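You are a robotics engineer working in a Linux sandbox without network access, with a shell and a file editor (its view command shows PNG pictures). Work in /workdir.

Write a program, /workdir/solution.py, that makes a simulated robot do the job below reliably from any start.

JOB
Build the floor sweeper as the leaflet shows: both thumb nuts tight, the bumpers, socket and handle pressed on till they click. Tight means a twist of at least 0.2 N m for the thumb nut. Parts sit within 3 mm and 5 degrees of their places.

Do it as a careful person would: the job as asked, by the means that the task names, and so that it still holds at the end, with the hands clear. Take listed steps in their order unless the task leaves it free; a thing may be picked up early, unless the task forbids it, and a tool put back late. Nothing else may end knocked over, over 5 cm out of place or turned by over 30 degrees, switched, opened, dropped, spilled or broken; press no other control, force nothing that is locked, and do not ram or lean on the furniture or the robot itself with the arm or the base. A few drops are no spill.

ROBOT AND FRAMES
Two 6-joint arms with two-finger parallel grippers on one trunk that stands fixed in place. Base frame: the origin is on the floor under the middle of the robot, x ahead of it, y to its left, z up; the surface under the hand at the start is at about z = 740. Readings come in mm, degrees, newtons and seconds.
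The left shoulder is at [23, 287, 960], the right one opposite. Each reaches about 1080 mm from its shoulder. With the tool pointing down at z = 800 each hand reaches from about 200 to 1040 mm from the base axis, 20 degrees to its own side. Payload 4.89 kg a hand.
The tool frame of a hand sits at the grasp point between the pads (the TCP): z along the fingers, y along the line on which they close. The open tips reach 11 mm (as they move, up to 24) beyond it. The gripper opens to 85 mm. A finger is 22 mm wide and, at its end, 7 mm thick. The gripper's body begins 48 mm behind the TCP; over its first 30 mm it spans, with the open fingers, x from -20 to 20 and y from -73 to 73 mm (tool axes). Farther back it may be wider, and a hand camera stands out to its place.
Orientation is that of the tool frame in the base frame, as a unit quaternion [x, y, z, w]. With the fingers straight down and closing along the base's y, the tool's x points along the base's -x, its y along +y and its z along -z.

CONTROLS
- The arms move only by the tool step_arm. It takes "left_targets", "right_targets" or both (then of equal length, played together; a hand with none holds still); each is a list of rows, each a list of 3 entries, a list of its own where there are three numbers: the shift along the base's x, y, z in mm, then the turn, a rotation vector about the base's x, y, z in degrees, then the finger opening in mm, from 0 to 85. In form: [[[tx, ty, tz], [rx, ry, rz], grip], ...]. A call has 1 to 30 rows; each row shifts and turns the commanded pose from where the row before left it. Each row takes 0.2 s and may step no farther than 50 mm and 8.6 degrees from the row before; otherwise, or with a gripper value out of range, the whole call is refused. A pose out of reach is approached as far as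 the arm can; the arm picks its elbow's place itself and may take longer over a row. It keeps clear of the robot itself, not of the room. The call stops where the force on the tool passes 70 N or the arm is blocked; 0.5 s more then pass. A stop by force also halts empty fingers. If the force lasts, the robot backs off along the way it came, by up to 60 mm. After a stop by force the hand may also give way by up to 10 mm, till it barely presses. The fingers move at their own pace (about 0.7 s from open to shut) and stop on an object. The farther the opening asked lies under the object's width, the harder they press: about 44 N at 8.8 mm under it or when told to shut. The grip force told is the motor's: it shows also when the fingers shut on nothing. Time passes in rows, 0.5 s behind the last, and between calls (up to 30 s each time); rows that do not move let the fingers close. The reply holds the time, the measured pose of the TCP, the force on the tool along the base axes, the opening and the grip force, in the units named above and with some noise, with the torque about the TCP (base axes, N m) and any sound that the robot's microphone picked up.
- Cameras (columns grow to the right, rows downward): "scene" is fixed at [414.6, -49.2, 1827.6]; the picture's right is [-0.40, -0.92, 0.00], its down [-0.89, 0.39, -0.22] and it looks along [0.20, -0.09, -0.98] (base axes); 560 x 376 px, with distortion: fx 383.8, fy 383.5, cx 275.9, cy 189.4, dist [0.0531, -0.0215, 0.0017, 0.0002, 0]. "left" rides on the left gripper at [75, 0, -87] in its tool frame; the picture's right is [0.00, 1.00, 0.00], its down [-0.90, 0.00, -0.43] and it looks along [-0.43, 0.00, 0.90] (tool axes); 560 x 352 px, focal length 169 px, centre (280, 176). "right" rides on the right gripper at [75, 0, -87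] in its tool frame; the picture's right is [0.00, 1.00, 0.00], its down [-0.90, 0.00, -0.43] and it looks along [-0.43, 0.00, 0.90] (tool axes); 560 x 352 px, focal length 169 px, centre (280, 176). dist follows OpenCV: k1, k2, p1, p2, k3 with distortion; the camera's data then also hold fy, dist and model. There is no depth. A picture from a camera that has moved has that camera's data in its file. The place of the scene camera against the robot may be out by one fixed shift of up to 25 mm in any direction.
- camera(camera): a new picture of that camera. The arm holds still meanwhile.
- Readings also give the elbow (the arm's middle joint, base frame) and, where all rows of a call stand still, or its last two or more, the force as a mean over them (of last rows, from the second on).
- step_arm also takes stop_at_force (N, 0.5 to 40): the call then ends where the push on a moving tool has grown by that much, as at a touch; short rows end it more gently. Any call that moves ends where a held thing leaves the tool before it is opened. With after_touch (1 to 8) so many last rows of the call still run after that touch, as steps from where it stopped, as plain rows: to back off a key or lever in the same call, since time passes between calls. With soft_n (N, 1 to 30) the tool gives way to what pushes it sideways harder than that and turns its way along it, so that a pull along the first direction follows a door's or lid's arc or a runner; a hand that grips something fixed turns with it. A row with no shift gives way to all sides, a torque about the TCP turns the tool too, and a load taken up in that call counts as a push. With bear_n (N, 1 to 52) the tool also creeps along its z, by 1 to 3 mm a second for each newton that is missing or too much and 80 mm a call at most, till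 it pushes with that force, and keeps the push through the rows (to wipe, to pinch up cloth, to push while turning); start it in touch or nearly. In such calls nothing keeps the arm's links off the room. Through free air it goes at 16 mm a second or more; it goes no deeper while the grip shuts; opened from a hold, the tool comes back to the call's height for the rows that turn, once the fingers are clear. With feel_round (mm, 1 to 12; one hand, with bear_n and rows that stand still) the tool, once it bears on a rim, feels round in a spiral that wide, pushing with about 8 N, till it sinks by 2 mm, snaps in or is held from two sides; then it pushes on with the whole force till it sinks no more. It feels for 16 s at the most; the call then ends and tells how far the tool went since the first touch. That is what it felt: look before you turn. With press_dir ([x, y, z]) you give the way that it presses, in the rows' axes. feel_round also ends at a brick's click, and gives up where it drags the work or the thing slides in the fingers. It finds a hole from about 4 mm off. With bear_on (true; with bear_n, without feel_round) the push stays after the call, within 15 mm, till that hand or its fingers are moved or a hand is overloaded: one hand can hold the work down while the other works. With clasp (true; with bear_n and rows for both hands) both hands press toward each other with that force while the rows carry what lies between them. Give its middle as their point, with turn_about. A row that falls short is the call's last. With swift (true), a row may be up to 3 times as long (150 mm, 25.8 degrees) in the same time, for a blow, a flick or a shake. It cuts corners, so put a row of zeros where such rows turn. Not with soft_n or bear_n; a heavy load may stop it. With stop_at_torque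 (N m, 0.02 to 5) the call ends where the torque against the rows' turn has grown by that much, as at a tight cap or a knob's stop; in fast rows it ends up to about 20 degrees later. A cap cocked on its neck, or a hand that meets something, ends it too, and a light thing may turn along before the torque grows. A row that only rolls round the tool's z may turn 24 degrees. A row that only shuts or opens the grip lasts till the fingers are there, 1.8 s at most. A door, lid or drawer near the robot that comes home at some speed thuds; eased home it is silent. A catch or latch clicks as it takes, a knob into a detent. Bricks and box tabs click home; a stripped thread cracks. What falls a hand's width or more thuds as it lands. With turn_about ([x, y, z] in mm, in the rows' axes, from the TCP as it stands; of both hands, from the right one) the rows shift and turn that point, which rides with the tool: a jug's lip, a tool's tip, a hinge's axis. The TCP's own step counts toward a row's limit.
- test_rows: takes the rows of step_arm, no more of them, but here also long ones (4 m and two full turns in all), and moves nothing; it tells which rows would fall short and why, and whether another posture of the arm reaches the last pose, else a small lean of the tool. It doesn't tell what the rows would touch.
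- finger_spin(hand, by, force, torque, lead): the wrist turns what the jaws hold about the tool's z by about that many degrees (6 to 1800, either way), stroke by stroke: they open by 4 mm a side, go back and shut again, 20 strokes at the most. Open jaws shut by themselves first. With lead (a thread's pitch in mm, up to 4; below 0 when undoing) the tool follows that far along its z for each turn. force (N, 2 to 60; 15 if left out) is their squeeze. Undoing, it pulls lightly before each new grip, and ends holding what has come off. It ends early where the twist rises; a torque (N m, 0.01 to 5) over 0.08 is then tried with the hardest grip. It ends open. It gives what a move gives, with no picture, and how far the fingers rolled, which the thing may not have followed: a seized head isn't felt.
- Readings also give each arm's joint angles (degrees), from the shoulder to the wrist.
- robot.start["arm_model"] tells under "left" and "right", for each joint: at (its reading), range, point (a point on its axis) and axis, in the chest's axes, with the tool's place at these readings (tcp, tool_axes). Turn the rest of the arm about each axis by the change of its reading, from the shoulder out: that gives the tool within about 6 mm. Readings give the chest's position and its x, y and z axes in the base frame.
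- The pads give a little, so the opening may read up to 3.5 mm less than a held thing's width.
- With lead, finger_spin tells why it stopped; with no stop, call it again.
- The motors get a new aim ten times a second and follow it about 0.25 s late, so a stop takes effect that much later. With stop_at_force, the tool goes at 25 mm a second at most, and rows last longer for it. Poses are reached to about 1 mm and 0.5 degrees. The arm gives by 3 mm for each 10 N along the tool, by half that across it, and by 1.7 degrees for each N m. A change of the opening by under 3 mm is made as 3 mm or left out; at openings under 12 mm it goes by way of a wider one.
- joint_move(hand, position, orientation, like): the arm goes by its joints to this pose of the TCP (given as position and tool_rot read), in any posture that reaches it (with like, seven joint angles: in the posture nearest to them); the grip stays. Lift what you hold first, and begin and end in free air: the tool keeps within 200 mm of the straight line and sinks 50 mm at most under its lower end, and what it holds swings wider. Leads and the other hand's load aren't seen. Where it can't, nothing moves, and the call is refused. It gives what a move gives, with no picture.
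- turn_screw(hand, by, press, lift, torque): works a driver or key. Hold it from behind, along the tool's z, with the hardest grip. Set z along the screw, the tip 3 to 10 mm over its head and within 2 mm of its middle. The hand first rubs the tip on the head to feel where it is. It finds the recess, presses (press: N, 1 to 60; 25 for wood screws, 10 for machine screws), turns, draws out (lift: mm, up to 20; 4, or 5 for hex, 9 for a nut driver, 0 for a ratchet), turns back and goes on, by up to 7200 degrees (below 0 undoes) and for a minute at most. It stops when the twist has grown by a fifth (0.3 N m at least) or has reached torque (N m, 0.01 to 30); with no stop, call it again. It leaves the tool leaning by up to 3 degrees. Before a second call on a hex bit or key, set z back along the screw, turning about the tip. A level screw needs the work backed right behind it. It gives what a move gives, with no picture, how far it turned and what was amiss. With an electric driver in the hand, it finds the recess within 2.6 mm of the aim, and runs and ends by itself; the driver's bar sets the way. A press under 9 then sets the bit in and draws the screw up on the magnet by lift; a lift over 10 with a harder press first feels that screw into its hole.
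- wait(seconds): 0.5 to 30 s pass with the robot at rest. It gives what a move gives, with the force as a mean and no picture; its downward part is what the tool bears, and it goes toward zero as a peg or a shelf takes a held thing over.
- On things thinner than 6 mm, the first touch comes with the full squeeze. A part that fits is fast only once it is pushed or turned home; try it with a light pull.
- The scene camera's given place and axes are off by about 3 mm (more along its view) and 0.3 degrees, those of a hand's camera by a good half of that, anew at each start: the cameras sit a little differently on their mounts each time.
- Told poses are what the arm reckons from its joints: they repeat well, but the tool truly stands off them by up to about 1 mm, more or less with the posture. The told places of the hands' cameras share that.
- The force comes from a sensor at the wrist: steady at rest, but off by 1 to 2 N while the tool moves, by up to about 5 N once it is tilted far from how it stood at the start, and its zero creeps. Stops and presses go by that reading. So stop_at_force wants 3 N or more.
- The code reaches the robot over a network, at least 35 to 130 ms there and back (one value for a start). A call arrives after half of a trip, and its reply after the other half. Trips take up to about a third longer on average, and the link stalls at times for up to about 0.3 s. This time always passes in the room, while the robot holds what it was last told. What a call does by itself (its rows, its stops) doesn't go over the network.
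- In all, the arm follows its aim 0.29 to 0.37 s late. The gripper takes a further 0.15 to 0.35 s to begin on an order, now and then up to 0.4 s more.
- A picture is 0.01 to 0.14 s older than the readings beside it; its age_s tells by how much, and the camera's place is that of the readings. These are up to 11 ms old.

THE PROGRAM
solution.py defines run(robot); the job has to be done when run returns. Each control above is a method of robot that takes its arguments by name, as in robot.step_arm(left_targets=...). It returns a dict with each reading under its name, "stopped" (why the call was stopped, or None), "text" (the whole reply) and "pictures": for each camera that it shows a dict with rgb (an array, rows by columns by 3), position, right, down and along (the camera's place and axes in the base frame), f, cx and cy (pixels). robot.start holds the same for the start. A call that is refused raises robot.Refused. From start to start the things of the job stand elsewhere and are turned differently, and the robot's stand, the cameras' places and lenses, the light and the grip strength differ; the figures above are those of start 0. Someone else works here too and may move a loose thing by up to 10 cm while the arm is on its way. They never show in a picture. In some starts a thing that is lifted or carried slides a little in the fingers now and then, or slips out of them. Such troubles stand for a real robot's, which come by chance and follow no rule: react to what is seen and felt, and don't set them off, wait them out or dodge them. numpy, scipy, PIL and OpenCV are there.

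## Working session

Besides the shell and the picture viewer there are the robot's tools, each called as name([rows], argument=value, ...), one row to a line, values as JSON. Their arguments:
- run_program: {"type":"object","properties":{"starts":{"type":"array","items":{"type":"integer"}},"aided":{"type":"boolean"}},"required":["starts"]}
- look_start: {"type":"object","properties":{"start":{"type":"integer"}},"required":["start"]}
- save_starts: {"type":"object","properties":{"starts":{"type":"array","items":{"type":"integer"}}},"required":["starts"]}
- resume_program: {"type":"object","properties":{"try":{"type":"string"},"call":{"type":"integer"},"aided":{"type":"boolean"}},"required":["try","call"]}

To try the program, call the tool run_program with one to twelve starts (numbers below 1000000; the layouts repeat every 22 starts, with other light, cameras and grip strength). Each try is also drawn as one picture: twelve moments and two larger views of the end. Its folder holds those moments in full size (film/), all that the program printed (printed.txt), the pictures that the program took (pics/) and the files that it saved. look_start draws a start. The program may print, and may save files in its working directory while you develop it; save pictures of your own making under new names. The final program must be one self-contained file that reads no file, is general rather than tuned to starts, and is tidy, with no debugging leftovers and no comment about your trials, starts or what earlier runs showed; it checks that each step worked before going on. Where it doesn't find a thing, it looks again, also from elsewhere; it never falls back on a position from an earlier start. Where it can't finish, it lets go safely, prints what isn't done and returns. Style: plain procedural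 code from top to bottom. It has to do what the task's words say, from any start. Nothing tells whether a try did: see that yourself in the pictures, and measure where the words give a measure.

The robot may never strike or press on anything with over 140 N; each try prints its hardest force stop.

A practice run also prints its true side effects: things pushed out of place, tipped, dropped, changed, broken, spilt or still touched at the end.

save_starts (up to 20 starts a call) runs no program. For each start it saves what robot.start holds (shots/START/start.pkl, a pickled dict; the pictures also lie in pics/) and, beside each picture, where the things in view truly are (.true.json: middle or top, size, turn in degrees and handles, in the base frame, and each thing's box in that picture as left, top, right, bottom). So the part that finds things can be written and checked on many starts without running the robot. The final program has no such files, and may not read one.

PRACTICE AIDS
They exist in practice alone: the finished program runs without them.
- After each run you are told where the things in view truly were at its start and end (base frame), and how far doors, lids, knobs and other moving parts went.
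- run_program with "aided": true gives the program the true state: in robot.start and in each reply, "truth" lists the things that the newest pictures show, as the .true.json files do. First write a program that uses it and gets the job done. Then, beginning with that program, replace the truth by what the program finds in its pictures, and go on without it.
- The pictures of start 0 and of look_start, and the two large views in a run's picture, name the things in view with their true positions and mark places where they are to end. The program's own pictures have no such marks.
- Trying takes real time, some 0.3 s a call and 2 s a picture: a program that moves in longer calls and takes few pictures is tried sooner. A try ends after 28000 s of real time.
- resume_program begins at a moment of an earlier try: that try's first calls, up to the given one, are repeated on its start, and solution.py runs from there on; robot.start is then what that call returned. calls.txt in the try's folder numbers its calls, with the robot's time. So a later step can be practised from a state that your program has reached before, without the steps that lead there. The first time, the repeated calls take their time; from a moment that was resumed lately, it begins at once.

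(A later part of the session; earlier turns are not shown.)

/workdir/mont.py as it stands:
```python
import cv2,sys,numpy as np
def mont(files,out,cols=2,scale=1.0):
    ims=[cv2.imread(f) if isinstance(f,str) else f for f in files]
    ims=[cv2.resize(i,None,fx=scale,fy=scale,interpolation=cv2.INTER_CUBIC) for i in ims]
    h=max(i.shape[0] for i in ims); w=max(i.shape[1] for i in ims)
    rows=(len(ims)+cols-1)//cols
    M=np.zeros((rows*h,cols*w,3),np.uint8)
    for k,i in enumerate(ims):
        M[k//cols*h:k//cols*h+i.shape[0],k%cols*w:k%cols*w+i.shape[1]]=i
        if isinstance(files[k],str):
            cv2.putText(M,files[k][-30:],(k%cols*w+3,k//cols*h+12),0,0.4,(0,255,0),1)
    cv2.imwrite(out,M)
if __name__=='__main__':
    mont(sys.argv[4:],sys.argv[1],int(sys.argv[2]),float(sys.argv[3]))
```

```bash
cd /workdir && cat src/50_looking.py src/60_planning.py
```

```text
# ---------------------------------------------------------------- looking

SURVEY = ((560, 420, 0), (560, 100, 0), (760, 120, 70), (800, 330, 100), (800, 480, 100))
ROUND_PINCH = np.array([0.8, 0.3, 0.8, 1.2, 3, 1.2])
FLAT_PINCH = np.array([0.8, 0.25, 0.8, 0.02, 1.5, 0.1])
LONG_PINCH = np.array([0.5, 0.2, 0.8, 0.05, 0.1, 0.05])


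def survey_views(scatter=0):
    """Pictures of the whole bench, from above everything that stands on it."""
    views, height = [], ROOM["bench"] + 360
    for hand, arm in ARMS.items():
        travel(hand, pose([*arm["tool"][:2, 3], height], arm["tool"][:3, :3]))
    for hand, arm in ARMS.items():
        park(other(hand))
        for x, y, yaw in SURVEY + RANDOM.uniform(-scatter, 0, (len(SURVEY), 3)):
            if travel(hand, pose([x, arm["side"] * y, height], turn(Z * arm["side"] * yaw) @ DOWN), 85):
                views.append(snap(hand))
    return views


def take_stock():
    """Maps the bench and finds the parts on it; gives the views."""
    THINGS.clear()
    ROOM["clutter"] = None
    views = survey_views()
    map_bench(views)
    find_parts(views, ["chassis"], ROOM["station"])
    for chassis in things("chassis"):
        chassis["pose"] = fit_mounts(views, chassis["shape"], chassis["pose"], FLAT, bodies(chassis), (3, 2, 1.5))
    find_all_parts(views, ROOM["station"], GROUPS[:5])
    map_clutter(views)
    find_boards(views)
    find_racked_parts(views)
    find_all_parts(views, ROOM["station"])
    spread_clutter()
    return views


def nearest_hand(point):
    return "left" if point[1] > 0 else "right"


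def look_at(hand, points, taken=(), but=(), roll=None):
    """A close picture of some points from another side than the views taken, in a list that may be empty."""
    middle, count, now = points.mean(axis=0), 500, ARMS[hand]["tool"]
    tools = np.tile(np.eye(4), (count, 1, 1))
    turns = np.column_stack([RANDOM.uniform(0, 360, count), RANDOM.normal(size=(count, 2)) * 14])
    tools[:, :3, :3] = Rotation.from_euler("zxy", turns, degrees=True).as_matrix() @ DOWN
    sights = np.einsum("nij,nj->ni", tools[:, :3, :3], unit(RANDOM.uniform((-0.5, -0.4, 1), (0, 0.4, 1), (count, 3))))
    far = RANDOM.uniform(135, 260, count) + np.ptp(points[:, 2]) / 3
    tools[:, :3, 3] = middle - far[:, None] * sights - tools[:, :3, :3] @ CAMERA
    x, y, z = np.moveaxis(carried(np.linalg.inv(tools), points) - CAMERA, 2, 0)
    cost = far / 50 + 3 * np.mean((x > 0.33 * z) | (x < -0.7 * z) | (np.abs(y) > 1.1 * z), axis=1)
    cost += np.linalg.norm(tools[:, :3, 3] - now[:3, 3], axis=1) / 400 + 4 * (1 + tools[:, 2, 2])
    rolls = roll_of(hand, tools)
    cost += np.abs(rolls - roll_of(hand, now[None])) / 150 if roll is None else np.abs(rolls - roll) / 25
    cost += 10 * np.maximum(0, sights[:, 2] + 0.9)
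    for view in taken:
        cost += 25 * np.maximum(0, sights @ unit(middle - eye_of(view)[:3, 3]) - 0.82)
    gap = ARMS[hand]["gap"] if ARMS[hand]["held"] else 85
    free = (k for k in np.argsort(cost) if clearance(hand, tools[k:k + 1], gap, laden=True)[0] > 18
            and room_around(middle - np.arange(40, 130, 10)[:, None] * sights[k], but).min() > 5)
    for k in itertools.islice(free, 3):
        if travel(hand, tools[k], None if ARMS[hand]["held"] else 85):
            return [snap(hand)]
    return []


def close_views(hand, thing, count):
    park(other(hand))
    views = []
    for _ in range(count):
        views += look_at(hand, apply(thing["pose"], thing["shape"]["skin"][:60]), views, [thing])
    return views


def resting(kind, place):
    """The nearest pose in which a part stands or lies level on the bench, on a board or on the sweeper."""
    up = place[:3, 2]
    rotation = turn_onto(up, up * (Z if abs(up[2]) > 0.7 else X + Y)) @ place[:3, :3]
    if kind not in ROUND:
        rotation = turn_onto(rotation[:, 0], rotation[:, 0] * (X + Y)) @ rotation
    place = pose(apply(place, SHAPES[kind]["middle"]) - rotation @ SHAPES[kind]["middle"], rotation)
    under = apply(place, SHAPES[kind]["corners"])[:, 2].min() - ROOM["bench"]
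    foot = [[*place[:2, 3], ROOM["bench"] + 4]]
    on_board = any(distance_to(board["shape"], apply(inverse(board["pose"]), foot))[0] < 0
                   for board in things("rack") + things("strip"))
    on_sweeper = 0 if kind in ("chassis", "cover") else support_height(place[:3, 3])
    return shifted(place, Z * (max(BOARD_TOP * on_board, on_sweeper) - under))


def refind(thing, views):
    """Fits a part anew at about its place, favouring poses in which it rests; tells whether it is there."""
    kind, shape, others = thing["kind"], thing["shape"], bodies(thing)
    tables = [paint_table(view, others) for view in views]
    place, merit = search_pose(views, tables, shape, thing["pose"][None], leeway_of(kind), others)
    found = [(place, merit * stands_out(views, tables, shape, place))]
    marked = apply(thing["pose"], shape["skin"][shape["skin_paint"] < STEEL]).mean(axis=0)
    found += [search_spot(views, tables, kind, marked, [lean], others, 3)
              for leans in SIGNS[kind][2].values() for lean in leans]
    free, most = max(found, key=lambda entry: entry[1])
    guesses = [(free, leeway_of(kind), 1), (thing["pose"], SLIGHT, 1)]
    guesses += [(resting(kind, place), RESTING, 1.2) for place, merit in found if merit >= 0.6 * most]
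    if kind in ("nut", "bumper", "socket"):
        guesses += [(resting(kind, pose(free[:3, 3], turn(X * flip))), RESTING, 1.2) for flip in (0, 180)]
    for guess, leeway, favour in guesses:
        for slide in range(-8, 9, 2) if kind in ("roller", "comb") else [0]:
            slid = shifted(guess, slide * guess[:3, np.argmax(shape["half"])])
            place, merit = fit_and_rate(views, tables, shape, slid, leeway, others)
            found.append((place, favour * merit * stands_out(views, tables, shape, place)))
    place, merit = max(found, key=lambda entry: entry[1])
    log("refind", kind, place[:3, 3], place[:3, 2], (most, merit), "moved", apart(place, thing["pose"])[0])
    mark("refind", views, kind, place)
    if merit < GOOD_FIT or clashes(kind, place, thing):
        return False
    thing["pose"] = place
    return True


def search_bench(kind, thorough):
    """Looks for a missing part all over the bench, from above or from close by."""
    views = survey_views(60)
    if thorough:
        views, spots = [], map_points(80)[50::90, 45::90][ROOM["station"][50::90, 45::90]]
        for spot in sorted(spots, key=lambda spot: spot[1]):
            park(other(nearest_hand(spot)))
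            views += look_at(nearest_hand(spot), spot[None])
    group = next(group for group in GROUPS if kind in group)
    for thing in [thing for name in group for thing in things(name, "loose")]:
        forget(thing)
    find_all_parts(views, ROOM["station"])
    spread_clutter()


def place_in_line(thing):
    """A part that went astray or lies on the sweeper comes first, then one not yet tried, then the nearest."""
    spot = middle_of(thing)
    return not (thing["astray"] or support_height(spot)), thing["tries"], spot[0]


def locate(kind):
    """A loose part of a kind, just seen from close by."""
    searches = 0
    for _ in range(8):
        if not things(kind, "loose") or (len(things(kind)) < COUNTS[kind] and not searches):
            require(searches < 2, f"no {kind} was found")
            search_bench(kind, searches > 0)
            searches += 1
            continue
        thing = min(things(kind, "loose"), key=place_in_line)
        spot = middle_of(thing)
        views = close_views(nearest_hand(spot), thing, 2)
        if views and refind(thing, views):
            if np.linalg.norm(middle_of(thing) - spot) < 25:
                return thing
        else:
            forget(thing)
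            near = np.linalg.norm(map_points(0)[..., :2] - spot[:2], axis=2) < 150
            if views:
                find_parts(views, [kind], ROOM["station"] & near)
    raise RuntimeError(f"no {kind} was found")


def calibrate(survey):
    """Measures the chassis from close by, and with it how the hand cameras sit; corrects the map by that."""
    chassis, views = locate("chassis"), []
    for hand in HANDS:
        park(other(hand))
        for roll in (-135, -45, 45, 135):
            views += look_at(hand, apply(chassis["pose"], chassis["shape"]["skin"][:60]), views[-1:], [chassis], roll)
    for view in views:
        place, share = fit_edges([view], chassis["shape"], chassis["pose"], LONG, bodies(chassis), (7, 5, 3, 2))
        require(share > GOOD_FIT and apart(place, chassis["pose"])[0] < 10, "the chassis is not where it was")
    chassis["pose"] = fit_mounts(views, chassis["shape"], levelled(chassis["pose"], ROOM["bench"]), FLAT, bodies(chassis))
    log("mounts", [offset_of(MOUNT[hand], np.eye(4)) for hand in HANDS], chassis["pose"][:3, 3])
    mark("calibrate", views, "chassis", chassis["pose"])
    for thing in THINGS:
        if thing is not chassis:
            seen = [survey[k] for k in best_views(survey, middle_of(thing), 4)]
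            leeway = (1, 1, 0.02, 0.005, 0.005, 0.3) if thing["state"] == "fixed" else SLIGHT
            thing["pose"] = fit_edges(seen, thing["shape"], thing["pose"], leeway, bodies(thing), (2, 1.5))[0]
    chassis["state"] = "built"


def sweeper():
    """The part by which the sweeper is best seen."""
    return (things("cover", "built") or things("chassis"))[0]


def move_sweeper(place):
    move = levelled(place, sweeper()["pose"][2, 3]) @ inverse(sweeper()["pose"])
    for thing in THINGS:
        if thing["state"] == "built":
            thing["pose"] = move @ thing["pose"]


def follow_sweeper(views):
    """Corrects the place of the sweeper, which stands loose; tells whether it showed about where it was."""
    lead, chassis = sweeper(), things("chassis")[0]
    place, share = fit_edges(views, lead["shape"], lead["pose"], (4, 4, 0.3, 0.005, 0.005, 2), bodies(lead),
                             (4, 2.5, 1.5, 1.5))
    log("follow", lead["kind"], offset_of(place, lead["pose"]), share)
    mark("follow", views, lead["kind"], place)
    if share < 0.45:
        return False
    move_sweeper(place)
    if lead is not chassis:
        place, share = fit_edges(views, chassis["shape"], chassis["pose"], (0.5, 0.5, 0.2, 0.005, 0.005, 0.3),
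                                 bodies(chassis), (2.5, 1.5))
        log("  under", offset_of(place, chassis["pose"]), share)
        mark("under", views, "chassis", place)
        if share > 0.45:
            chassis["pose"] = levelled(place, ROOM["bench"])
    return True


def refind_sweeper(hand):
    """Looks for the sweeper round the place where it stood."""
    lead, views = sweeper(), []
    for _ in range(3):
        views += look_at(hand, apply(lead["pose"], lead["shape"]["skin"][:60] * [1.6, 2, 0] + Z * 60), views)
    others = bodies(*(thing for thing in THINGS if thing["state"] == "built"))
    tables = [paint_table(view, others) for view in views]
    guesses = jostled(np.tile(lead["pose"], (20000, 1, 1)), lead["pose"], (50, 50, 0, 0, 0, 20))
    guesses[0] = lead["pose"]
    place, merit = search_pose(views, tables, lead["shape"], guesses, FLAT, others, tries=8)
    log("refind sweeper", offset_of(place, lead["pose"]), merit)
    require(merit > FAR_FIT, "the sweeper was not found")
    move_sweeper(place)
    require(follow_sweeper(views), "the sweeper was not found")


def check_hold(hand, view, thorough=True):
    """Measures how a part sits in the fingers; keeps the old measure unless this one is clearer or it has slid."""
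    arm = ARMS[hand]
    thing, pads = arm["held"], backed(arm["tool"], 6 - tip_of(arm["gap"]))
    shape, was, others, tables = thing["shape"], thing["pose"], bodies(thing), [paint_table(view, [])]
    leeway = LONG_PINCH if thing["kind"] == "handle" else FLAT_PINCH if arm["width"] < 15 else ROUND_PINCH
    unmoved = fit_and_rate([view], tables, shape, was, leeway / 10, others, (1.5,), pads)[1]
    found = [fit_and_rate([view], tables, shape, was, leeway, others, pivot=pads)]
    for sag in (2, 3.5, 5, 6.5):
        place, merit = fit_and_rate([view], tables, shape, shifted(was, -Z * sag), leeway / 5, others, (1.5,), pads)
        found.append((place, merit + (0.05 if merit > unmoved + 0.2 else -0.1)))
    if max(entry[1] for entry in found) < 0.65 * max(arm["merit"], 0.7):
        for sag in (3, 5, 7, 9):
            place, merit = fit_and_rate([view], tables, shape, shifted(was, -Z * sag), leeway, others, pivot=pads)
            found.append((place, merit - 0.2))
        for spread in (3, 7) if thorough else ():
            guesses = jostled(np.tile(was, (800, 1, 1)), pads, spread * leeway)
            place, merit = search_pose([view], tables, shape, guesses, 1.5 * leeway, others, pads, 3)
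            found.append((place, merit * stands_out([view], tables, shape, place) - 0.3))
    rated = []
    for place, merit in found:
        if thing["kind"] in ROUND:
            place = pose(place[:3, 3], turn_onto(was[:3, 2], place[:3, 2]) @ was[:3, :3])
        slip = offset_of(place @ inverse(was) @ pads, pads) / [10, 10, 25, 40, 40, 40]
        rated.append((place, merit / (1 + slip @ slip)))
    place, merit = max(rated, key=lambda entry: entry[1])
    needed = max(GOOD_FIT, (0.5 if thorough else 0.72) * arm["merit"], min(arm["merit"], unmoved + 0.15))
    log("hold", thing["kind"], offset_of(inverse(arm["tool"]) @ place, arm["hold"]), unmoved, merit, int(np.argmax([e[1] for e in rated])), merit > needed)
    mark("hold", [view], thing["kind"], place)
    if merit > needed:
        arm["hold"], arm["merit"], thing["pose"] = inverse(arm["tool"]) @ place, merit, place


# ---------------------------------------------------------------- choosing grasps

# A pinch: a point of the part, the line on which the fingers close, the way they point, how far that may
# swing about the line, the width between the pads, and how far the tips may reach past the point.
ALL_ROUND = range(0, 181, 15)
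PINCHES = {
    "roller": [((0, 0, 0), Y, X, (0, -20, 20, -40, 40), 36.4, (8, 5))],
    "wheel": [((13, 0, 0), Z, -X, (0,), 12.6, (5,)), ((0, 0, 0), Y, Z, ALL_ROUND, 38, (7, 4))],
    "comb": [((0, 0, 8), Y, -Z, (0, -15, 15), 3.1, (4, 0.5))]
            + [((x, 0, 0), Z, Y, (0, 180), 26, (0.7,)) for x in (-42, 42)],
    "pan": [((0, 0, 27), Y, -Z, (0, -15, 15, -30, 30), 6, (8, 4))]
           + [((x, y, 10), Z, -Y * np.sign(y), (0,), 20, (6,)) for x in (-42, 42) for y in (-13, 13)]
           + [((0, 0, 8), Y, Z, (0,), 34.4, (5,))],
    "cover": [((0, 0, 27), turn(Z * yaw) @ X, -Z, (0,), 31.4, (8,)) for yaw in range(0, 180, 30)],
    "nut": [((0, 0, 2), Y, -Z, ALL_ROUND, 26.8, (5, 2.5))],
    "bumper": [((0, 0, 0), Y, Z, ALL_ROUND, 27.2, (3.5, 1))],
    "socket": [((0, 0, 12), Y, -Z, ALL_ROUND, 24.2, (7, 4))],
    "handle": [((0, 0, 190), Y, -Z, (0, 20), 22.4, (14,)), ((0, 0, 145), Y, -Z, (60,), 22.4, (5,))],
}
# A fit: how far above its seat a part first meets anything, from what height it may fall home,
# and how far the tool may lean.
FITS = {"roller": (10, 5, 45), "wheel": (14, 3, 40), "comb": (15, 10, 30), "pan": (20, 8, 40), "cover": (31, 2, 30),
        "nut": (14.5, 0, 9), "bumper": (11, 4, 35), "socket": (18, 8, 62), "handle": (24, 0, 65)}
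REVERSIBLE = ("roller", "wheel", "bumper")
FASTENED = ("nut", "bumper", "socket", "handle")
STAND_OFF = 45.0


@functools.cache
def grasps_of(kind):
    """All the ways to hold a part: a cost, a width, and tool poses in its frame that are alike by its roundness."""
    spins = np.array([pose(rotation=turn(Z * spin)) for spin in (range(0, 360, 10) if kind in ROUND else [0])])
    grasps = []
    for point, closing, pointing, swings, width, depths in PINCHES[kind]:
        for swing, depth, side in itertools.product(swings, depths, (1, -1)):
            along = turn(closing * swing) @ pointing
            axes = np.column_stack([np.cross(side * closing, along), side * closing, along])
            tool = pose(point + along * (depth - tip_of(width)), axes)
            grasps.append(((depths[0] - depth) / 4 + abs(swing) / 10 * (kind not in ROUND), width, spins @ tool))
    return grasps


def pose_cost(hand, tools):
    """How awkward tool poses are; infinite out of reach."""
    spare = posture(hand, tools)[0]
    cost = 3 * (1 + tools[:, 2, 2]) + 0.5 * (roll_of(hand, tools) / ROLL_LIMIT) ** 4 + 5 / np.maximum(spare, 1)
    return np.where(spare > 0, cost, np.inf)


def room_cost(room):
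    return np.where(room > 0.4, np.maximum(0, 2 / (np.abs(room) + 0.5) - 0.2), np.inf)


def plan_placing(hand, thing, hold, width, seat):
    """The best way to put a part on its seat: a cost, the part's pose there, and the height for letting go."""
    kind = thing["kind"]
    entry, fall, lean = FITS[kind]
    turns = itertools.product((0, 180) if kind in REVERSIBLE else [0], range(0, 360, 10 if kind in ROUND else 180))
    places = np.array([seat @ pose(rotation=turn(X * flip) @ turn(Z * spin)) for flip, spin in turns])
    tools = places @ inverse(hold)
    costs = np.where(-tools[:, 2, 2] > np.cos(np.radians(lean)), pose_cost(hand, tools), np.inf)
    best, rises = (np.inf, None, None), np.arange(fall + 1.0)
    for k in np.argsort(costs):
        if costs[k] + 0.05 >= best[0]:
            break
        way = np.array([shifted(tools[k], Z * rise) for rise in (*rises, entry + 40)])
        room = clearance(hand, way, width + 5, [thing], fine=True, alone=True)
        total = costs[k] + rises / 5 + room_cost(np.minimum(room[:-1], room[-1]))
        if total.min() < best[0]:
            best = (total.min(), places[k], rises[total.argmin()])
    return best


def meeting_pose(giver, taker_tool, spot):
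    """A pose of the giving hand in which both tools slope down alike; the taker's tool is given in its frame."""
    across = unit(Z - taker_tool[:3, 2])
    down = unit(Z + taker_tool[:3, 2] - 0.01 * (X - across * across[0]))
    side = -ARMS[giver]["side"] * Y
    return pose(spot, np.column_stack([side, -Z, np.cross(Z, side)]) @ np.array([across, down, np.cross(across, down)]))


def plan_handover(kind, hold, width, onward_costs):
    """The best grasp with which the other hand can take a part over: a cost, a width and a pose in the part's frame."""
    best = (np.inf, None, None)
    for (cost, span, grasps), onward in sorted(zip(grasps_of(kind), onward_costs), key=lambda pair: pair[0][0] + pair[1]):
        if cost + onward + 0.5 < best[0]:
            tools = hold @ grasps
            costs = np.where(tools[:, 2, 2] > -0.8, cost + onward + np.abs(tools[:, 2, 2] + 0.5), np.inf)
            costs += room_cost(room_between_hands(tools, span + 4, width + 4) - 1)
            if costs.min() < best[0]:
                best = (costs.min(), span, grasps[costs.argmin()])
    return best


def placing_costs(hand, thing, seat):
    return [plan_placing(hand, thing, inverse(grasps[0]), width, seat)[0] for _, width, grasps in grasps_of(thing["kind"])]


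def plan_pick(thing, seat):
    """The best hand, grasp, width and opening for a part, counting what it takes to get it to its seat."""
    kind, ways, best = thing["kind"], [], (np.inf, None)
    direct = {hand: placing_costs(hand, thing, seat) for hand in HANDS}
    for hand in HANDS:
        for (cost, width, grasps), onward in zip(grasps_of(kind), direct[hand]):
            grasps = grasps[(thing["pose"] @ grasps)[:, 2, 2] < -0.3]
            if len(grasps):
                if onward == np.inf:
                    onward = min(10, 2.5 + plan_handover(kind, inverse(grasps[0]), width, direct[other(hand)])[0])
                ways.append((cost + onward + 0.3 * (hand != nearest_hand(middle_of(thing))), hand, grasps, width))
    for skew, slack in [(0, 0)] + [(1, 0), (1.5, 0), (2, 0)] * 3 + [(1.5, 2)] * 2:
        options = []
        for cost, hand, grasps, width in ways:
            spread = skew * 2.5 * (FLAT_PINCH if width < 15 else ROUND_PINCH) * [1, 0, 0.3, 1, 0.4, 1]
            grasps = jostled(grasps, grasps @ pose(Z * (tip_of(width) - 5)), spread)
            costs = cost + skew + 5 * slack + pose_cost(hand, thing["pose"] @ grasps)
            costs += RANDOM.uniform(0, thing["tries"], len(grasps))
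            options += [(total, hand, grasp, width) for total, grasp in zip(costs, grasps)]
        for cost, hand, grasp, width in sorted(options, key=lambda option: option[0]):
            if cost + 0.05 >= best[0]:
                break
            tool = thing["pose"] @ grasp
            lift = np.array([tool, shifted(tool, Z * 25)])
            shut = slack + clearance(hand, lift, width, [thing], fine=True, alone=True).min()
            way = np.array([backed(tool, back) for back in (0, 10, 25, STAND_OFF)])
            for play, extra in ((14, 0), (7, 0.6)):
                if cost + extra + room_cost(shut) < best[0]:
                    room = min(shut, slack + clearance(hand, way, width + play, [thing], fine=True, alone=True).min())
                    room = min(room, room_between(hand, way, width + play, parked(other(hand)), 85).min())
                    if cost + extra + room_cost(room) < best[0]:
                        best = (cost + extra + room_cost(room), (hand, grasp, width, width + play))
                        log("   pick option", hand, cost, best[0], skew, width, play, room, tool[:3, 2])
    require(best[1], f"the fingers can't get at the {kind}")
    return best[1]
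```

```bash
cd /workdir && cat src/70_handling.py src/80_building.py src/90_job.py
```

```text
# ---------------------------------------------------------------- handling

def take(hand, thing, grasp, width):
    """From the stand-off: looks once more, moves in and shuts the fingers on a part."""
    arm, view = ARMS[hand], snap(hand)
    twin = ARMS[other(hand)]
    others = bodies(thing) + [(fingers_model(round(twin["gap"])), twin["tool"])]
    place, merit = fit_and_rate([view], [paint_table(view, others[-1:])], thing["shape"], thing["pose"],
                                (0.7, 0.7, 0.4, 0.6, 0.6, 0.6), others, (3, 2, 1.5))
    log("take", thing["kind"], offset_of(place, thing["pose"]), merit)
    mark("take", [view], thing["kind"], place)
    if merit < FAR_FIT:
        require(twin["held"], f"the {thing['kind']} is not where it was")
        place = thing["pose"]
    goal = place @ grasp
    glide(hand, [backed(goal, 32)])
    if feel(hand, goal, 6):
        settle(hand, goal)
    require(apart(arm["tool"], goal)[0] < 2.5, f"the fingers met something on the way to the {thing['kind']}")
    set_fingers(hand, 0)
    if abs(arm["gap"] - width + 1) > 4:
        set_fingers(hand, width + 14)
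        raise RuntimeError(f"the fingers did not shut on the {thing['kind']} as planned")
    miss = offset_of(inverse(goal) @ arm["tool"], np.eye(4)) * [1, 0, 1, 0, 1, 0]
    arm.update(held=thing, hold=inverse(grasp @ nudged(np.eye(4), miss)), width=width, merit=0.0)


def let_go(hand, play=5):
    arm = ARMS[hand]
    arm["held"] = None
    set_fingers(hand, arm["width"] + play)


def pick_up(thing, seat):
    """Lifts a part off the bench; gives the hand that holds it."""
    try:
        hand, grasp, width, opening = plan_pick(thing, seat)
    finally:
        thing.update(tries=thing["tries"] + 1, astray=False)
    park(other(hand))
    require(travel(hand, backed(thing["pose"] @ grasp, STAND_OFF), opening), f"no way leads to the {thing['kind']}")
    take(hand, thing, grasp, width)
    lift(hand, 30)
    check_hold(hand, snap(hand))
    return hand


def free_spots(margin):
    """Points of the bench in reach of both hands, those with much room round them first."""
    points = map_points(0)
    taken = footprints(bodies(*(arm["held"] for arm in ARMS.values())), 0) | (ROOM["height"] > 0)
    room = ndimage.distance_transform_edt(ROOM["station"] & ROOM["top"] & ~taken) * CELL
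    merit = np.minimum(room, margin) - np.linalg.norm(points[..., :2] - [560, 0], axis=2) / 8
    return points[::10, ::10].reshape(-1, 3)[np.argsort(-merit[::10, ::10], axis=None)]


def over_bare_bench(hand):
    """Carries a part to a little above a free spot, the tool leaning as it does."""
    arm = ARMS[hand]
    lowest = apply(arm["held"]["pose"], arm["held"]["shape"]["corners"])[:, 2].min()
    foot = inverse(pose([*middle_of(arm["held"])[:2], lowest - 35])) @ arm["tool"]
    goals = (pose(spot, turn(Z * yaw)) @ foot for spot in free_spots(arm["held"]["shape"]["radius"] + 50)[:40]
             for yaw in (0, 45, -45, 90, -90, 180))
    roomy = (goal for goal in goals if clearance(hand, goal[None], arm["gap"], laden=True)[0] > 20)
    require(any(travel(hand, goal) for goal in itertools.islice(roomy, 3)), "no way leads to a free spot")


def hand_over(giver, seat):
    """Passes a part to the other hand, so that it is held in a way that suits its seat."""
    taker, arm = other(giver), ARMS[giver]
    thing = arm["held"]
    _, width, grasp = plan_handover(thing["kind"], arm["hold"], arm["width"], placing_costs(taker, thing, seat))
    if grasp is None:
        put_down(giver)
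        raise RuntimeError(f"the {thing['kind']} has to be taken anew")
    for attempt, spot in enumerate(np.repeat(free_spots(60)[:50], 6, axis=0)):
        tool = meeting_pose(giver, arm["hold"] @ grasp, spot + Z * RANDOM.uniform(70, 90 + 2 * attempt))
        tool = nudged(tool, RANDOM.normal(size=6) * min(attempt, 20))
        way = np.array([backed(tool @ arm["hold"] @ grasp, back) for back in (0, STAND_OFF)])
        if (clearance(giver, np.array([tool, backed(tool, STAND_OFF)]), arm["width"], laden=True, alone=True).min() > 20
                and clearance(taker, way, width + 14, alone=True).min() > 20
                and room_between(taker, way, width + 4, tool, arm["width"]).min() > 0):
            break
    else:
        raise RuntimeError("the hands have no room to meet")
    log("handover", attempt, tool[:3, 3], tool[:3, 2], way[0][:3, 2])
    require(travel(giver, tool), "no way leads to where the hands meet")
    check_hold(giver, snap(giver))
    require(travel(taker, backed(thing["pose"] @ grasp, STAND_OFF), width + 12), "no way leads to where the hands meet")
    take(taker, thing, grasp, width)
    let_go(giver, 10)
    glide(giver, [backed(arm["aim"], STAND_OFF)])
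    check_hold(taker, snap(taker))
    return taker


def put_down(hand):
    """Lays a held part on a free spot of the bench."""
    over_bare_bench(hand)
    feel(hand, shifted(ARMS[hand]["aim"], -Z * 45), 4)
    let_go(hand, 14)
    glide(hand, [backed(ARMS[hand]["aim"], STAND_OFF)])


# ---------------------------------------------------------------- putting a part in its seat

LYING = turn(Y * 90)
SEATS = {"roller": [pose((0, 0, 19.3), LYING)],
         "wheel": [pose((x, y, 19.3), LYING) for x in (-84, 84) for y in (-40, 40)],
         "comb": [pose((0, y, 25)) for y in (-25, 25)],
         "pan": [pose((0, y, 7)) for y in (-50.3, 50.3)],
         "cover": [pose((0, 0, WALL_TOP))],
         "nut": [pose((x, 0, 50.1)) for x in (-STUD_X, STUD_X)],
         "bumper": [pose((x, PIN_Y, 17)) for x in (-PIN_X, PIN_X)],
         "socket": [pose((0, 0, 39.4))],
         "handle": [pose((0, 0, 40))]}


def base_of(kind):
    """The pose of the part that takes a part of this kind."""
    return things("cover" if kind in ("socket", "handle") else "chassis")[0]["pose"]


def free_seat(thing):
    """The nearest seat for a part that is still free."""
    kind, base = thing["kind"], base_of(thing["kind"])
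    free = [seat for seat in SEATS[kind]
            if all(apart(base @ seat, built["pose"])[0] > 20 for built in things(kind, "built"))]
    return min(free, key=lambda seat: apart(base @ seat, thing["pose"])[0])


def lies_in(thing, seat):
    """Whether a part lies in a seat, ready to be fastened if it is of that kind."""
    kind = thing["kind"]
    goal = base_of(kind) @ seat
    off = thing["pose"][:3, 3] - goal[:3, 3]
    lean = angle(thing["pose"][:3, 2], goal[:3, 2])
    lean = min(lean, 180 - lean) if kind in REVERSIBLE else lean
    if kind in FASTENED:
        return np.hypot(*off[:2]) < 4 and off[2] < FITS[kind][0] - 4 and lean < 15
    return np.linalg.norm(off) < 2.5 and lean < 4 and thing["tries"] % 2 == 0


def fetch(hand, thing, seat):
    """Gets a part into a hand that can seat it; gives that hand, the part's seat and the tool's lowest height."""
    base = base_of(thing["kind"])
    if hand is None:
        hand = pick_up(thing, base @ seat)
    else:
        park(other(hand))
        over_bare_bench(hand)
        ARMS[hand]["merit"] = 0.0
        check_hold(hand, snap(hand))
    for _ in range(3):
        arm = ARMS[hand]
        cost, place, rise = plan_placing(hand, thing, arm["hold"], arm["width"], base @ seat)
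        log("placing", hand, cost, rise)
        if cost < np.inf:
            return hand, inverse(base) @ place, (place @ inverse(arm["hold"]))[2, 3] + rise
        hand = hand_over(hand, base @ seat)
    raise RuntimeError(f"the {thing['kind']} can't be held in a way that suits its seat")


def over_seat(hand, seat, height=0):
    """The tool pose in which the held part is that high over its seat."""
    arm = ARMS[hand]
    return shifted(base_of(arm["held"]["kind"]) @ seat @ inverse(arm["hold"]), Z * height)


def height_over(hand, seat):
    thing = ARMS[hand]["held"]
    return thing["pose"][2, 3] - (base_of(thing["kind"]) @ seat)[2, 3]


def bring_over(hand, seat):
    """Carries a part to a little above its seat, by way of a look straight down at that seat."""
    kind = ARMS[hand]["held"]["kind"]
    height = FITS[kind][0] + 35
    park(other(hand))
    goal = over_seat(hand, seat, height)
    aside = shifted(goal, Z * 15 - goal[:3, 0] * [1, 1, 0] * (120 if kind == "cover" else 45))
    if clearance(hand, aside[None], ARMS[hand]["gap"], laden=True)[0] > 12 and travel(hand, aside):
        views = [snap(hand)]
    else:
        views = look_at(hand, apply(sweeper()["pose"], sweeper()["shape"]["skin"][:60]))
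    for view in views:
        check_hold(hand, view)
    if not follow_sweeper(views):
        refind_sweeper(hand)
    require(travel(hand, over_seat(hand, seat, height - 10)), f"no way leads to the seat of the {kind}")


def way_in(kind, seat, rise):
    """The poses by which a part enters its seat. A comb, whose slots have no lead at their ends, goes in slanting."""
    if kind != "comb":
        return [shifted(seat, Z * (FITS[kind][0] + 3)), shifted(seat, Z * (rise or -1.5))]
    slanting = [seat @ pose(at, turn(Y * 3.5)) for at in ((-1.5, 0, 22), (-1.5, 0, 10.5), (2.5, 0, 10.5))]
    return slanting + [seat @ pose((1.5, 0, min(rise, 8)))]


def tries_round(kind, tool):
    """Where to try for the way in: round the aim, then along the pads, as the part may have slid that way."""
    count, scatter = (20, 1.6) if kind == "handle" else (3, 0.9)
    along = unit(np.cross(tool[:3, 1], Z))
    return ([turn(Z * 137 * k) @ X * scatter * np.sqrt(k) for k in range(count)]
            + [along * side * far for far in (2, 3.5, 5) for side in (1, -1)])


def lower_in(hand, seat, lowest):
    """Lowers a held part into its seat, feeling for the way in, and lets go of it there."""
    kind = ARMS[hand]["held"]["kind"]
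    entry = FITS[kind][0]
    ROBOT["clicked"] = False
    feel(hand, over_seat(hand, seat, entry + 6), 5)
    for aside in tries_round(kind, ARMS[hand]["tool"]):
        view = snap(hand)
        check_hold(hand, view, thorough=False)
        follow_sweeper([view])
        rise = np.clip(round(lowest - over_seat(hand, seat)[2, 3]), 0, FITS[kind][1])
        enough = entry - 4.5 if kind in FASTENED else min(rise + 3, 10)
        first, *rest = (shifted(over_seat(hand, stage), aside) for stage in way_in(kind, seat, rise))
        settle(hand, first)
        for stage in rest:
            if not feel(hand, stage, 6, 3) and ARMS[hand]["tool"][2, 3] > stage[2, 3] + 2:
                break
        log("lowered", kind, aside[:2], offset_of(inverse(base_of(kind)) @ ARMS[hand]["held"]["pose"], seat), rise, ARMS[hand]["force"])
        if kind in FASTENED and kind != "handle" and height_over(hand, seat) > enough:
            bear_down(hand, 8, feel_round=3)
            log("felt round", height_over(hand, seat))
        strayed = np.linalg.norm(ARMS[hand]["tool"][:2, 3] - rest[-1][:2, 3]) > 5.5
        if (height_over(hand, seat) <= enough and not strayed) or (kind in FASTENED and ROBOT["clicked"]):
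            let_go(hand, 8 if kind in FASTENED else 5)
            glide(hand, [backed(ARMS[hand]["aim"], 45 if kind == "handle" else 35)])
            return
        lift(hand, max(3, entry + 6 - height_over(hand, seat)))
    raise RuntimeError(f"the {kind} does not go into its seat")


# ---------------------------------------------------------------- checking and fastening

TIGHT = 0.3
PITCH = 1.0


def top_of(thing):
    return np.append(middle_of(thing)[:2], apply(thing["pose"], thing["shape"]["corners"])[:, 2].max())


def upright_tools(hand, spot, leans):
    """Tool poses whose shut tips touch a spot from above, the handiest first."""
    yaws = heading(sweeper()["pose"][:3, 0]) + np.arange(0, 360, 30)
    tools = np.array([pose(spot + Z * 11 * abs(np.sin(np.radians(lean))), turn(Z * yaw) @ turn(Y * lean) @ DOWN)
                      for yaw in yaws for lean in leans]) @ pose(-Z * tip_of(0))
    costs = 3 * pose_cost(hand, tools) + np.abs(roll_of(hand, tools) - roll_of(hand, ARMS[hand]["tool"][None])) / 200
    return tools[np.argsort(costs + np.tile(np.abs(leans), len(yaws)) / 10)[:np.sum(costs < np.inf)]]


def touch(hand, thing, spot, sweep=()):
    """Sets the shut fingers on a spot on a part, clear of the other hand's sweep; gives how much too high it lies."""
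    tools = upright_tools(hand, spot, range(-45, 46, 15))
    for there in sweep:
        tools = tools[room_between(hand, tools, 0, there, 45) > 10] if len(tools) else tools
    free = (tool for tool in tools if clearance(hand, tool[None], 0, [thing], fine=True)[0] > 0.4)
    for tool in itertools.islice(free, 3):
        if travel(hand, shifted(tool, Z * 18), 0):
            if ARMS[hand]["gap"] > 1:
                set_fingers(hand, 0)
            feel(hand, shifted(tool, -Z * 6), 4, 2.5)
            log("touch", thing["kind"], ARMS[hand]["tool"][2, 3] - tool[2, 3], tool[:3, 2])
            return ARMS[hand]["tool"][2, 3] - tool[2, 3]
    raise RuntimeError(f"no way leads to the top of the {thing['kind']}")


def check_seated(hand, thing):
    """Feels whether a part is down in its place; a comb at both ends, since it can lie aslant."""
    for along in (-45, 45) if thing["kind"] == "comb" else [0]:
        proud = touch(hand, thing, top_of(thing) + along * thing["pose"][:3, 0])
        lift(hand, 22)
        require(abs(proud) < 2.2, f"the {thing['kind']} does not sit in its place")


def share_work(hand, spot):
    """The hand that is to work at a spot, if possible this one, and where the other one can hold the cover down."""
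    cover = sweeper()["pose"]
    end = -55 * np.sign(apply(inverse(cover), spot)[0])
    rests = apply(cover, [(end, y, COVER_TOP) for y in (-45, 45)])
    for worker in (hand, other(hand)):
        aside = (spot[1] - rests[:, 1]) * ARMS[worker]["side"]
        if aside.max() > 0:
            break
    park(other(worker))
    return worker, rests[np.argmax(aside + np.linalg.norm(rests - spot, axis=1))]


def hold_down(hand, rest, sweep=()):
    require(abs(touch(hand, sweeper(), rest, sweep)) < 4, "the cover does not lie where it should")
    bear_down(hand, 25, bear_on=True)


def spin(hand, degrees):
    """Turns a nut stroke by stroke; tells whether it met the twist of a tight one."""
    reply = take_readings(call("finger_spin", hand=hand, by=degrees, torque=TIGHT, lead=PITCH * float(np.sign(degrees))))
    ARMS[hand].update(grip=ARMS[hand]["gap"], aim=ARMS[hand]["tool"])
    return "torque asked" in reply["text"]


def tighten(hand, thing):
    """Screws a nut down its stud while the other hand keeps the sweeper from turning along."""
    hand, rest = share_work(hand, top_of(thing))
    tools = upright_tools(hand, top_of(thing) - Z * 9, [0])
    tool = next((tool for tool in tools[:4] if travel(hand, shifted(tool, Z * 25), 42)), None)
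    require(tool is not None, "no way leads to the nut")
    hold_down(other(hand), rest, [tool @ pose(rotation=turn(Z * yaw)) for yaw in range(0, 360, 20)])
    follow_sweeper([snap(hand)])
    tool = pose([*top_of(thing)[:2], tool[2, 3]], tool[:3, :3])
    require(feel(hand, tool, 6), "the fingers met something on the way to the nut")
    settle(hand, tool)
    set_fingers(hand, 0)
    require(abs(ARMS[hand]["gap"] - 26) < 3, "the fingers did not shut on the nut")
    if thing["tries"] > 2:
        spin(hand, -400)
        glide(hand, [tool])
        set_fingers(hand, 0)
    bear_down(hand, 5)
    for _ in range(5):
        tight = spin(hand, 1080)
        if tight:
            break
        glide(hand, [tool])
    for each in (hand, other(hand)):
        lift(each, 30)
    require(tight, "the nut does not get tight")
    check_seated(hand, thing)


def press_home(hand, thing):
    """Presses on a part, harder and harder, till it clicks. The ears overhang, so a bumper needs both hands."""
    both = thing["kind"] == "bumper"
    if both:
        hand, rest = share_work(hand, top_of(thing))
    proud = touch(hand, thing, top_of(thing))
    require(-3 < proud < FITS[thing["kind"]][0] - 3, f"the {thing['kind']} does not stand in its seat")
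    home = ARMS[hand]["tool"][2, 3] - proud
    if both:
        hold_down(other(hand), rest)
    for force in (15, 28, 40, 52):
        bear_down(hand, force)
        if ROBOT["clicked"]:
            break
    proud = ARMS[hand]["tool"][2, 3] - home
    log("pressed", thing["kind"], force, proud, ROBOT["clicked"])
    for each in (hand, other(hand))[:1 + both]:
        lift(each, 45)
    require(abs(proud) < (3 if ROBOT["clicked"] else 0.6), f"the {thing['kind']} does not click home")


# ---------------------------------------------------------------- the job

def add_part(kind):
    """Builds in one part, or goes on with one that is in the fingers or already in its seat."""
    hand = next((hand for hand in HANDS if ARMS[hand]["held"]), None)
    thing = ARMS[hand]["held"] if hand else locate(kind)
    seat = free_seat(thing)
    if hand or not lies_in(thing, seat):
        hand, seat, lowest = fetch(hand, thing, seat)
        bring_over(hand, seat)
        lower_in(hand, seat, lowest)
    else:
        hand = nearest_hand(middle_of(thing))
        thing["tries"] += 1
    thing.update(pose=base_of(kind) @ seat, state="built")
    try:
        (tighten if kind == "nut" else press_home if kind in FASTENED else check_seated)(hand, thing)
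    except SETBACKS:
        thing.update(state="loose", astray=True)
        raise


def withdraw():
    """Takes both hands out of whatever they were at, and out of postures that no way leads from."""
    for hand in HANDS * 2:
        arm = ARMS[hand]
        if not arm["held"] and arm["gap"] > arm["grip"] + 2:
            set_fingers(hand, arm["gap"] + 8)
        if clearance(hand, arm["tool"][None], arm["gap"], laden=True)[0] < 12:
            goal = shifted(arm["aim"], Z * 30) if arm["held"] else backed(arm["aim"], 40)
            goals = jostled(np.tile(goal, (300, 1, 1)), goal, np.linspace(0, 25, 300)[:, None])
            feel(hand, goals[np.argmax(posture(hand, goals)[0] > 3)], 15)


def clear_hands():
    """Lays down what is still held and takes the hands away."""
    withdraw()
    for hand in sorted(HANDS, key=lambda hand: bool(ARMS[hand]["held"])):
        if ARMS[hand]["held"]:
            put_down(hand)
        park(hand)


def persevere(name, action, tries):
    """Does something, and tries again after a setback; tells whether it worked."""
    for attempt in range(tries):
        try:
            if attempt:
                withdraw()
            action()
            return True
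        except SETBACKS as trouble:
            print(f"{name}: {trouble}")
            log("TROUBLE", name, trouble if type(trouble) is RuntimeError else _tb.format_exc())
    return False


def run(robot):
    connect(robot)
    left = [kind for kind, seats in SEATS.items() for _ in seats]
    if persevere("looking round", lambda: calibrate(take_stock()), 3):
        _state("stock")
        while left and persevere(left[0], functools.partial(add_part, left[0]), 8):
            _state(left[0])
            ROBOT["clicked"] = False
            del left[0]
    persevere("clearing the hands", clear_hands, 3)
    print(f"Not built in: {', '.join(left)}." if left else "The sweeper is built.")
```

```bash
cd /workdir && cat /tmp/h51.py; echo ------; cat /tmp/c51.py; echo ------; cat dev.py; echo ------; cat build.py; echo -----; cat ed.py; ls; ls runs | tail -30
```

```text
import sys; sys.path.insert(0,'/workdir')
from dev import *
d=rundir(sys.argv[1]); es=trace(d); V=[e for e in es if e['what']=='view']; restore(sys.argv[1])
views=[load_view(d,e) for e in V[:10]]
for M in (V[11]['mount'],dict(MOUNT)):
    MOUNT.update(M); print(offset_of(MOUNT['right'],np.eye(4)))
    for level in range(132,0,-24):
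        S=[shows_bench([v],level) for v in views]
        print('%3d'%level,''.join(next((str(k) for k in range(9,-1,-1) if S[k][tuple(map_cells([x,-570]))]),'#') for x in range(710,770,2)))
------
import sys; sys.path.insert(0,'/workdir')
from dev import *
import re
def near(run,n,nv):
    es=build.trace(rundir(run)); st=[e['n'] for e in es if e['what']=='state' and e['n']<n][-1]; restore(run,st)
    v=[e for e in es if e['what']=='view' and e['n']==nv][0]; set_world(v)
    l=[l for l in open(rundir(run)+'/log.txt') if l.startswith('[%d '%n) and ' p (' in l][0]
    p=np.array(re.search(r' p \((.*?)\)',l)[1].split(),float)
    t=pose(p,v['tool'][:3,:3])[None]; balls=posture(v['hand'],t)[1]; rb=room_around(balls[:,:-6,:3])-balls[:,:-6,3]
    print(rb.round(0)); print(balls[0,:3])
    pts=carried(t,fingers_model(round(v['gap']))['hull'])[0]
    for th in THINGS:
        dd=distance_to(th['shape'],apply(inverse(th['pose']),pts))
        if dd.min()<8: print(th['kind'],dd.min(),pts[dd.argmin()],apply(inverse(t[0]),pts[dd.argmin()]))
    print('bench',pts[:,2].min())
near('016_start51',551,549)
H=ROOM['height']; 
for y in range(-500,-620,-10): print(y,[int(H[tuple(map_cells([x,y]))]) for x in range(715,790,5)])
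near('016_start54',87,85)
------
import os
os.environ["OPENBLAS_NUM_THREADS"]="1"
import glob,pickle,cv2,numpy as np,sys,time,json
from mont import mont
np.set_printoptions(precision=2,suppress=True,linewidth=200)
for f in sorted(glob.glob('/workdir/src/*.py')): exec(compile(open(f).read(),f,'exec'))
for h in HANDS: MOUNT[h]=np.eye(4)
def L(f): return pickle.load(open(f,'rb'))
def V0(f,hand):
    d=L(f); v=make_view(d,hand,pose(*d['tool']),d['gap']); v['rgb']=d['rgb']; return v
PAL=np.array([[60,110,160],[0,0,0],[255,255,255],[0,0,0],[0,255,255],[255,0,0],[0,0,255],[0,200,0],[0,0,0]],'f')
def classimg(v): return np.clip(v['paint']@PAL,0,255).astype('u1')
def bgrof(v): return np.ascontiguousarray(np.clip(v['image'][:,:,::-1]*125,0,255).astype('u1'))
def overlay(v,shape,place,others=(),size=460,margin=12,reach=2,wide=1):
    px=project(v,apply(place,shape['corners']))
    lo=np.clip(px.min(0)-margin,0,[540,330]);hi=np.clip(px.max(0)+margin,lo+10,[560,352]); lo=lo.astype(int);hi=hi.astype(int)
    s=min(size*wide/(hi-lo)[0],size/(hi-lo)[1])
    im=cv2.resize(bgrof(v)[lo[1]:hi[1],lo[0]:hi[0]],None,fx=s,fy=s,interpolation=cv2.INTER_CUBIC)
    pts,n,found,w=find_edges(v,shape,place,others,reach)
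    p=project(v,apply(place,pts))
    for a,b,t in zip(p,found,w):
        ok=t>.25 and np.linalg.norm(a-b)<.8
        cv2.circle(im,tuple((((a-lo+.5)*s-.5)*8).astype(int)),8,(0,255,0) if ok else (0,0,255),-1,cv2.LINE_AA,3)
    return im
def log(*a): print(*a)
def planimg(views,h=10):
    im=np.dstack([mosaic(views,[v['image'][...,k] for v in views],h) for k in(2,1,0)]); im=np.clip(im*125,0,255).astype('u1')
    if 'height' in ROOM:
        H=ROOM['height']
        im[...,2]=np.where(H>0,np.clip(110+H/2.3,0,255),im[...,2]); im[...,1]=np.where(H>0,im[...,1]//2,im[...,1])
    if 'station' in ROOM: im[...,0]=np.where(~ROOM['station'],220,im[...,0])
    S=1.3; im=cv2.resize(im,None,fx=S,fy=S)
    for t in THINGS:
        for c,_ in t['shape']['solids']:
            p=((apply(t['pose'],c)[:,:2]-MAP_CORNER)/CELL+.5)*S-.5
            cv2.polylines(im,[cv2.convexHull((p[:,::-1]*8).astype(np.int32))],True,{'nut':(255,0,255),'bumper':(255,255,0)}.get(t['kind'],(0,255,0)),1,cv2.LINE_8,3)
    return np.ascontiguousarray(im[::-1,::-1][20:-50,130:-100])
def mark(*a): pass
def _state(*a): pass
import build
def trace(d):
    es=build.trace(d); vs=[e for e in es if e['what']=='view']
    fs=sorted([f for f in glob.glob(d+'/pics/*.png') if 'scene' not in f and not os.path.basename(f).startswith('000')],key=lambda f:int(os.path.basename(f).split('_')[0]))
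    for e,f in zip(vs,fs[-len(vs):]): e['file']=f
    return es
def rundir(r): return glob.glob('/workdir/runs/'+r+'*')[0] if not os.path.isdir('/workdir/runs/'+r) else '/workdir/runs/'+r
def load_view(d,e):
    f=e["file"]
    p=dict(e['picture'],rgb=np.ascontiguousarray(cv2.imread(f)[:,:,::-1])); CAST.update(e['cast'])
    v=make_view(p,e['hand'],e['tool'],e['gap']); v['rgb']=p['rgb']; v['n']=e['n']; return v
def set_world(e):
    THINGS[:]=[dict(t,shape=SHAPES[t['kind']]) for t in e['things']]; MOUNT.update(e['mount'])
NAMES={'sweeper chassis':'chassis','brush roller':'roller','drive wheel':'wheel','brush comb':'comb','dust pan':'pan','sweeper cover':'cover','thumb nut':'nut','corner bumper':'bumper','handle socket':'socket','telescopic handle':'handle'}
def truth_of(es):
    out=[]
    for e in es:
        for t in e.get('truth') or []:
            if not any(t['name']==u['name'] and np.linalg.norm(np.subtract(t['centre'],u['centre']))<8 for u in out): out.append(t)
    return out
def restore(r,n=None):
    st=[e for e in build.trace(rundir(r)) if e['what']=='state' and n in (None,e['n'])][-1]
    THINGS[:]=[dict(t,shape=SHAPES[t['kind']]) for t in st['things']]; MOUNT.update(st['mount']); CAST.update(st['cast'])
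    for k,v in st['room'].items(): ROOM[k]=np.unpackbits(v[0])[:v[1][0]*v[1][1]].reshape(v[1])>0 if isinstance(v,tuple) else v
    spread_clutter()
    for h in HANDS: ARMS[h].update(st['arms'][h])
------
"""build.py final | dev [extra.py] [run_dir call]"""
import sys,glob,re,pickle,base64,zlib,ast
src=''.join(open(f).read() for f in sorted(glob.glob('/workdir/src/*.py'))).rstrip()+'\n'
def trace(d):
    f=open(d+'/trace.pkl','rb'); out=[]
    while True:
        try: out.append(pickle.load(f))
        except Exception: return out
def strip(src):
    lines=src.split('\n'); drop=set()
    for n in ast.walk(ast.parse(src)):
        if isinstance(n,ast.Expr) and isinstance(n.value,ast.Call) and getattr(n.value.func,'id','') in('log','mark','_state'):
            drop|=set(range(n.lineno-1,n.end_lineno))
    return '\n'.join(l for i,l in enumerate(lines) if i not in drop)
if __name__=='__main__':
    a=sys.argv[1:]
    if a[0]=='final': src=strip(src)
    else:
        src='import os\nos.environ["OPENBLAS_NUM_THREADS"]="1"\n'+src+open('/workdir/devhook.py').read()
        if len(a)>2:
            st=[e for e in trace(glob.glob('/workdir/runs/'+a[2]+'*')[0]) if e['what']=='state' and e['n']==int(a[3])][-1]
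            src+='\nimport base64,zlib\n_ST=_pk.loads(zlib.decompress(base64.b64decode(%r)))\n'%base64.b64encode(zlib.compress(pickle.dumps(st)))
        if len(a)>1: src+='\n'+open(a[1]).read()
    compile(src,'s','exec'); open('/workdir/solution.py','w').write(src); print(len(src.split('\n')),'lines')
-----
import glob
def sub(a,b,n=1):
    hits=[(p,open(p).read()) for p in sorted(glob.glob('/workdir/src/*.py'))]; hits=[(p,s) for p,s in hits if a in s]
    assert sum(s.count(a) for p,s in hits)==n or (n==0 and hits),(a,[(p,s.count(a)) for p,s in hits])
    for p,s in hits: open(p,'w').write(s.replace(a,b))
def fn(text,after=None):
    """replace (or insert after a named function) top-level functions"""
    import ast
    for node in ast.parse(text).body:
        lines=text.split('\n'); new=lines[min([node.lineno]+[d.lineno for d in node.decorator_list])-1:node.end_lineno]
        for name,replace in ((node.name,True),(after,False)):
            done=False
            for p in sorted(glob.glob('/workdir/src/*.py')):
                s=open(p).read(); L=s.split('\n')
                for m in ast.parse(s).body:
                    if isinstance(m,ast.FunctionDef) and m.name==name:
                        a=min([m.lineno]+[d.lineno for d in m.decorator_list])-1
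                        L[a:m.end_lineno]=new if replace else L[a:m.end_lineno]+['','']+new
                        open(p,'w').write('\n'.join(L)); done=True; break
                if done: break
            if done: break
        assert done,node.name
        after=node.name
def rm(*names):
    import ast
    for name in names:
        for p in sorted(glob.glob('/workdir/src/*.py')):
            s=open(p).read(); L=s.split('\n')
            for m in ast.parse(s).body:
                if isinstance(m,ast.FunctionDef) and m.name==name:
                    del L[min([m.lineno]+[d.lineno for d in m.decorator_list])-1:m.end_lineno+2]; open(p,'w').write('\n'.join(L))
build.py
dev.py
devhook.py
e1.py
e2.py
e3.py
e4.py
e5.py
e6.py
ed.py
flt.py
geo0.py
lg
lib0.py
mont.py
mount0.pkl
p.out
pics
pl.py
pv.py
runs
shapefit.py
shots
sm.py
solution.py
src
start0
t1.py
t10.py
t11.py
t12.py
t13.py
t14.py
t15.py
t16.py
t17.py
t2.py
t3.py
t4.py
t5.py
t6.py
t7.py
t8.py
t9.py
v
w22.pkl
zm.py
013_start11
013_start13
013_start3
013_start6
013_start7
014_start11
015_start33
015_start34
015_start35
015_start36
015_start37
015_start38
015_start39
015_start40
015_start41
015_start42
015_start43
015_start44
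016_start45
016_start46
016_start47
016_start48
016_start49
016_start50
016_start51
016_start52
016_start53
016_start54
016_start58
016_start65
```

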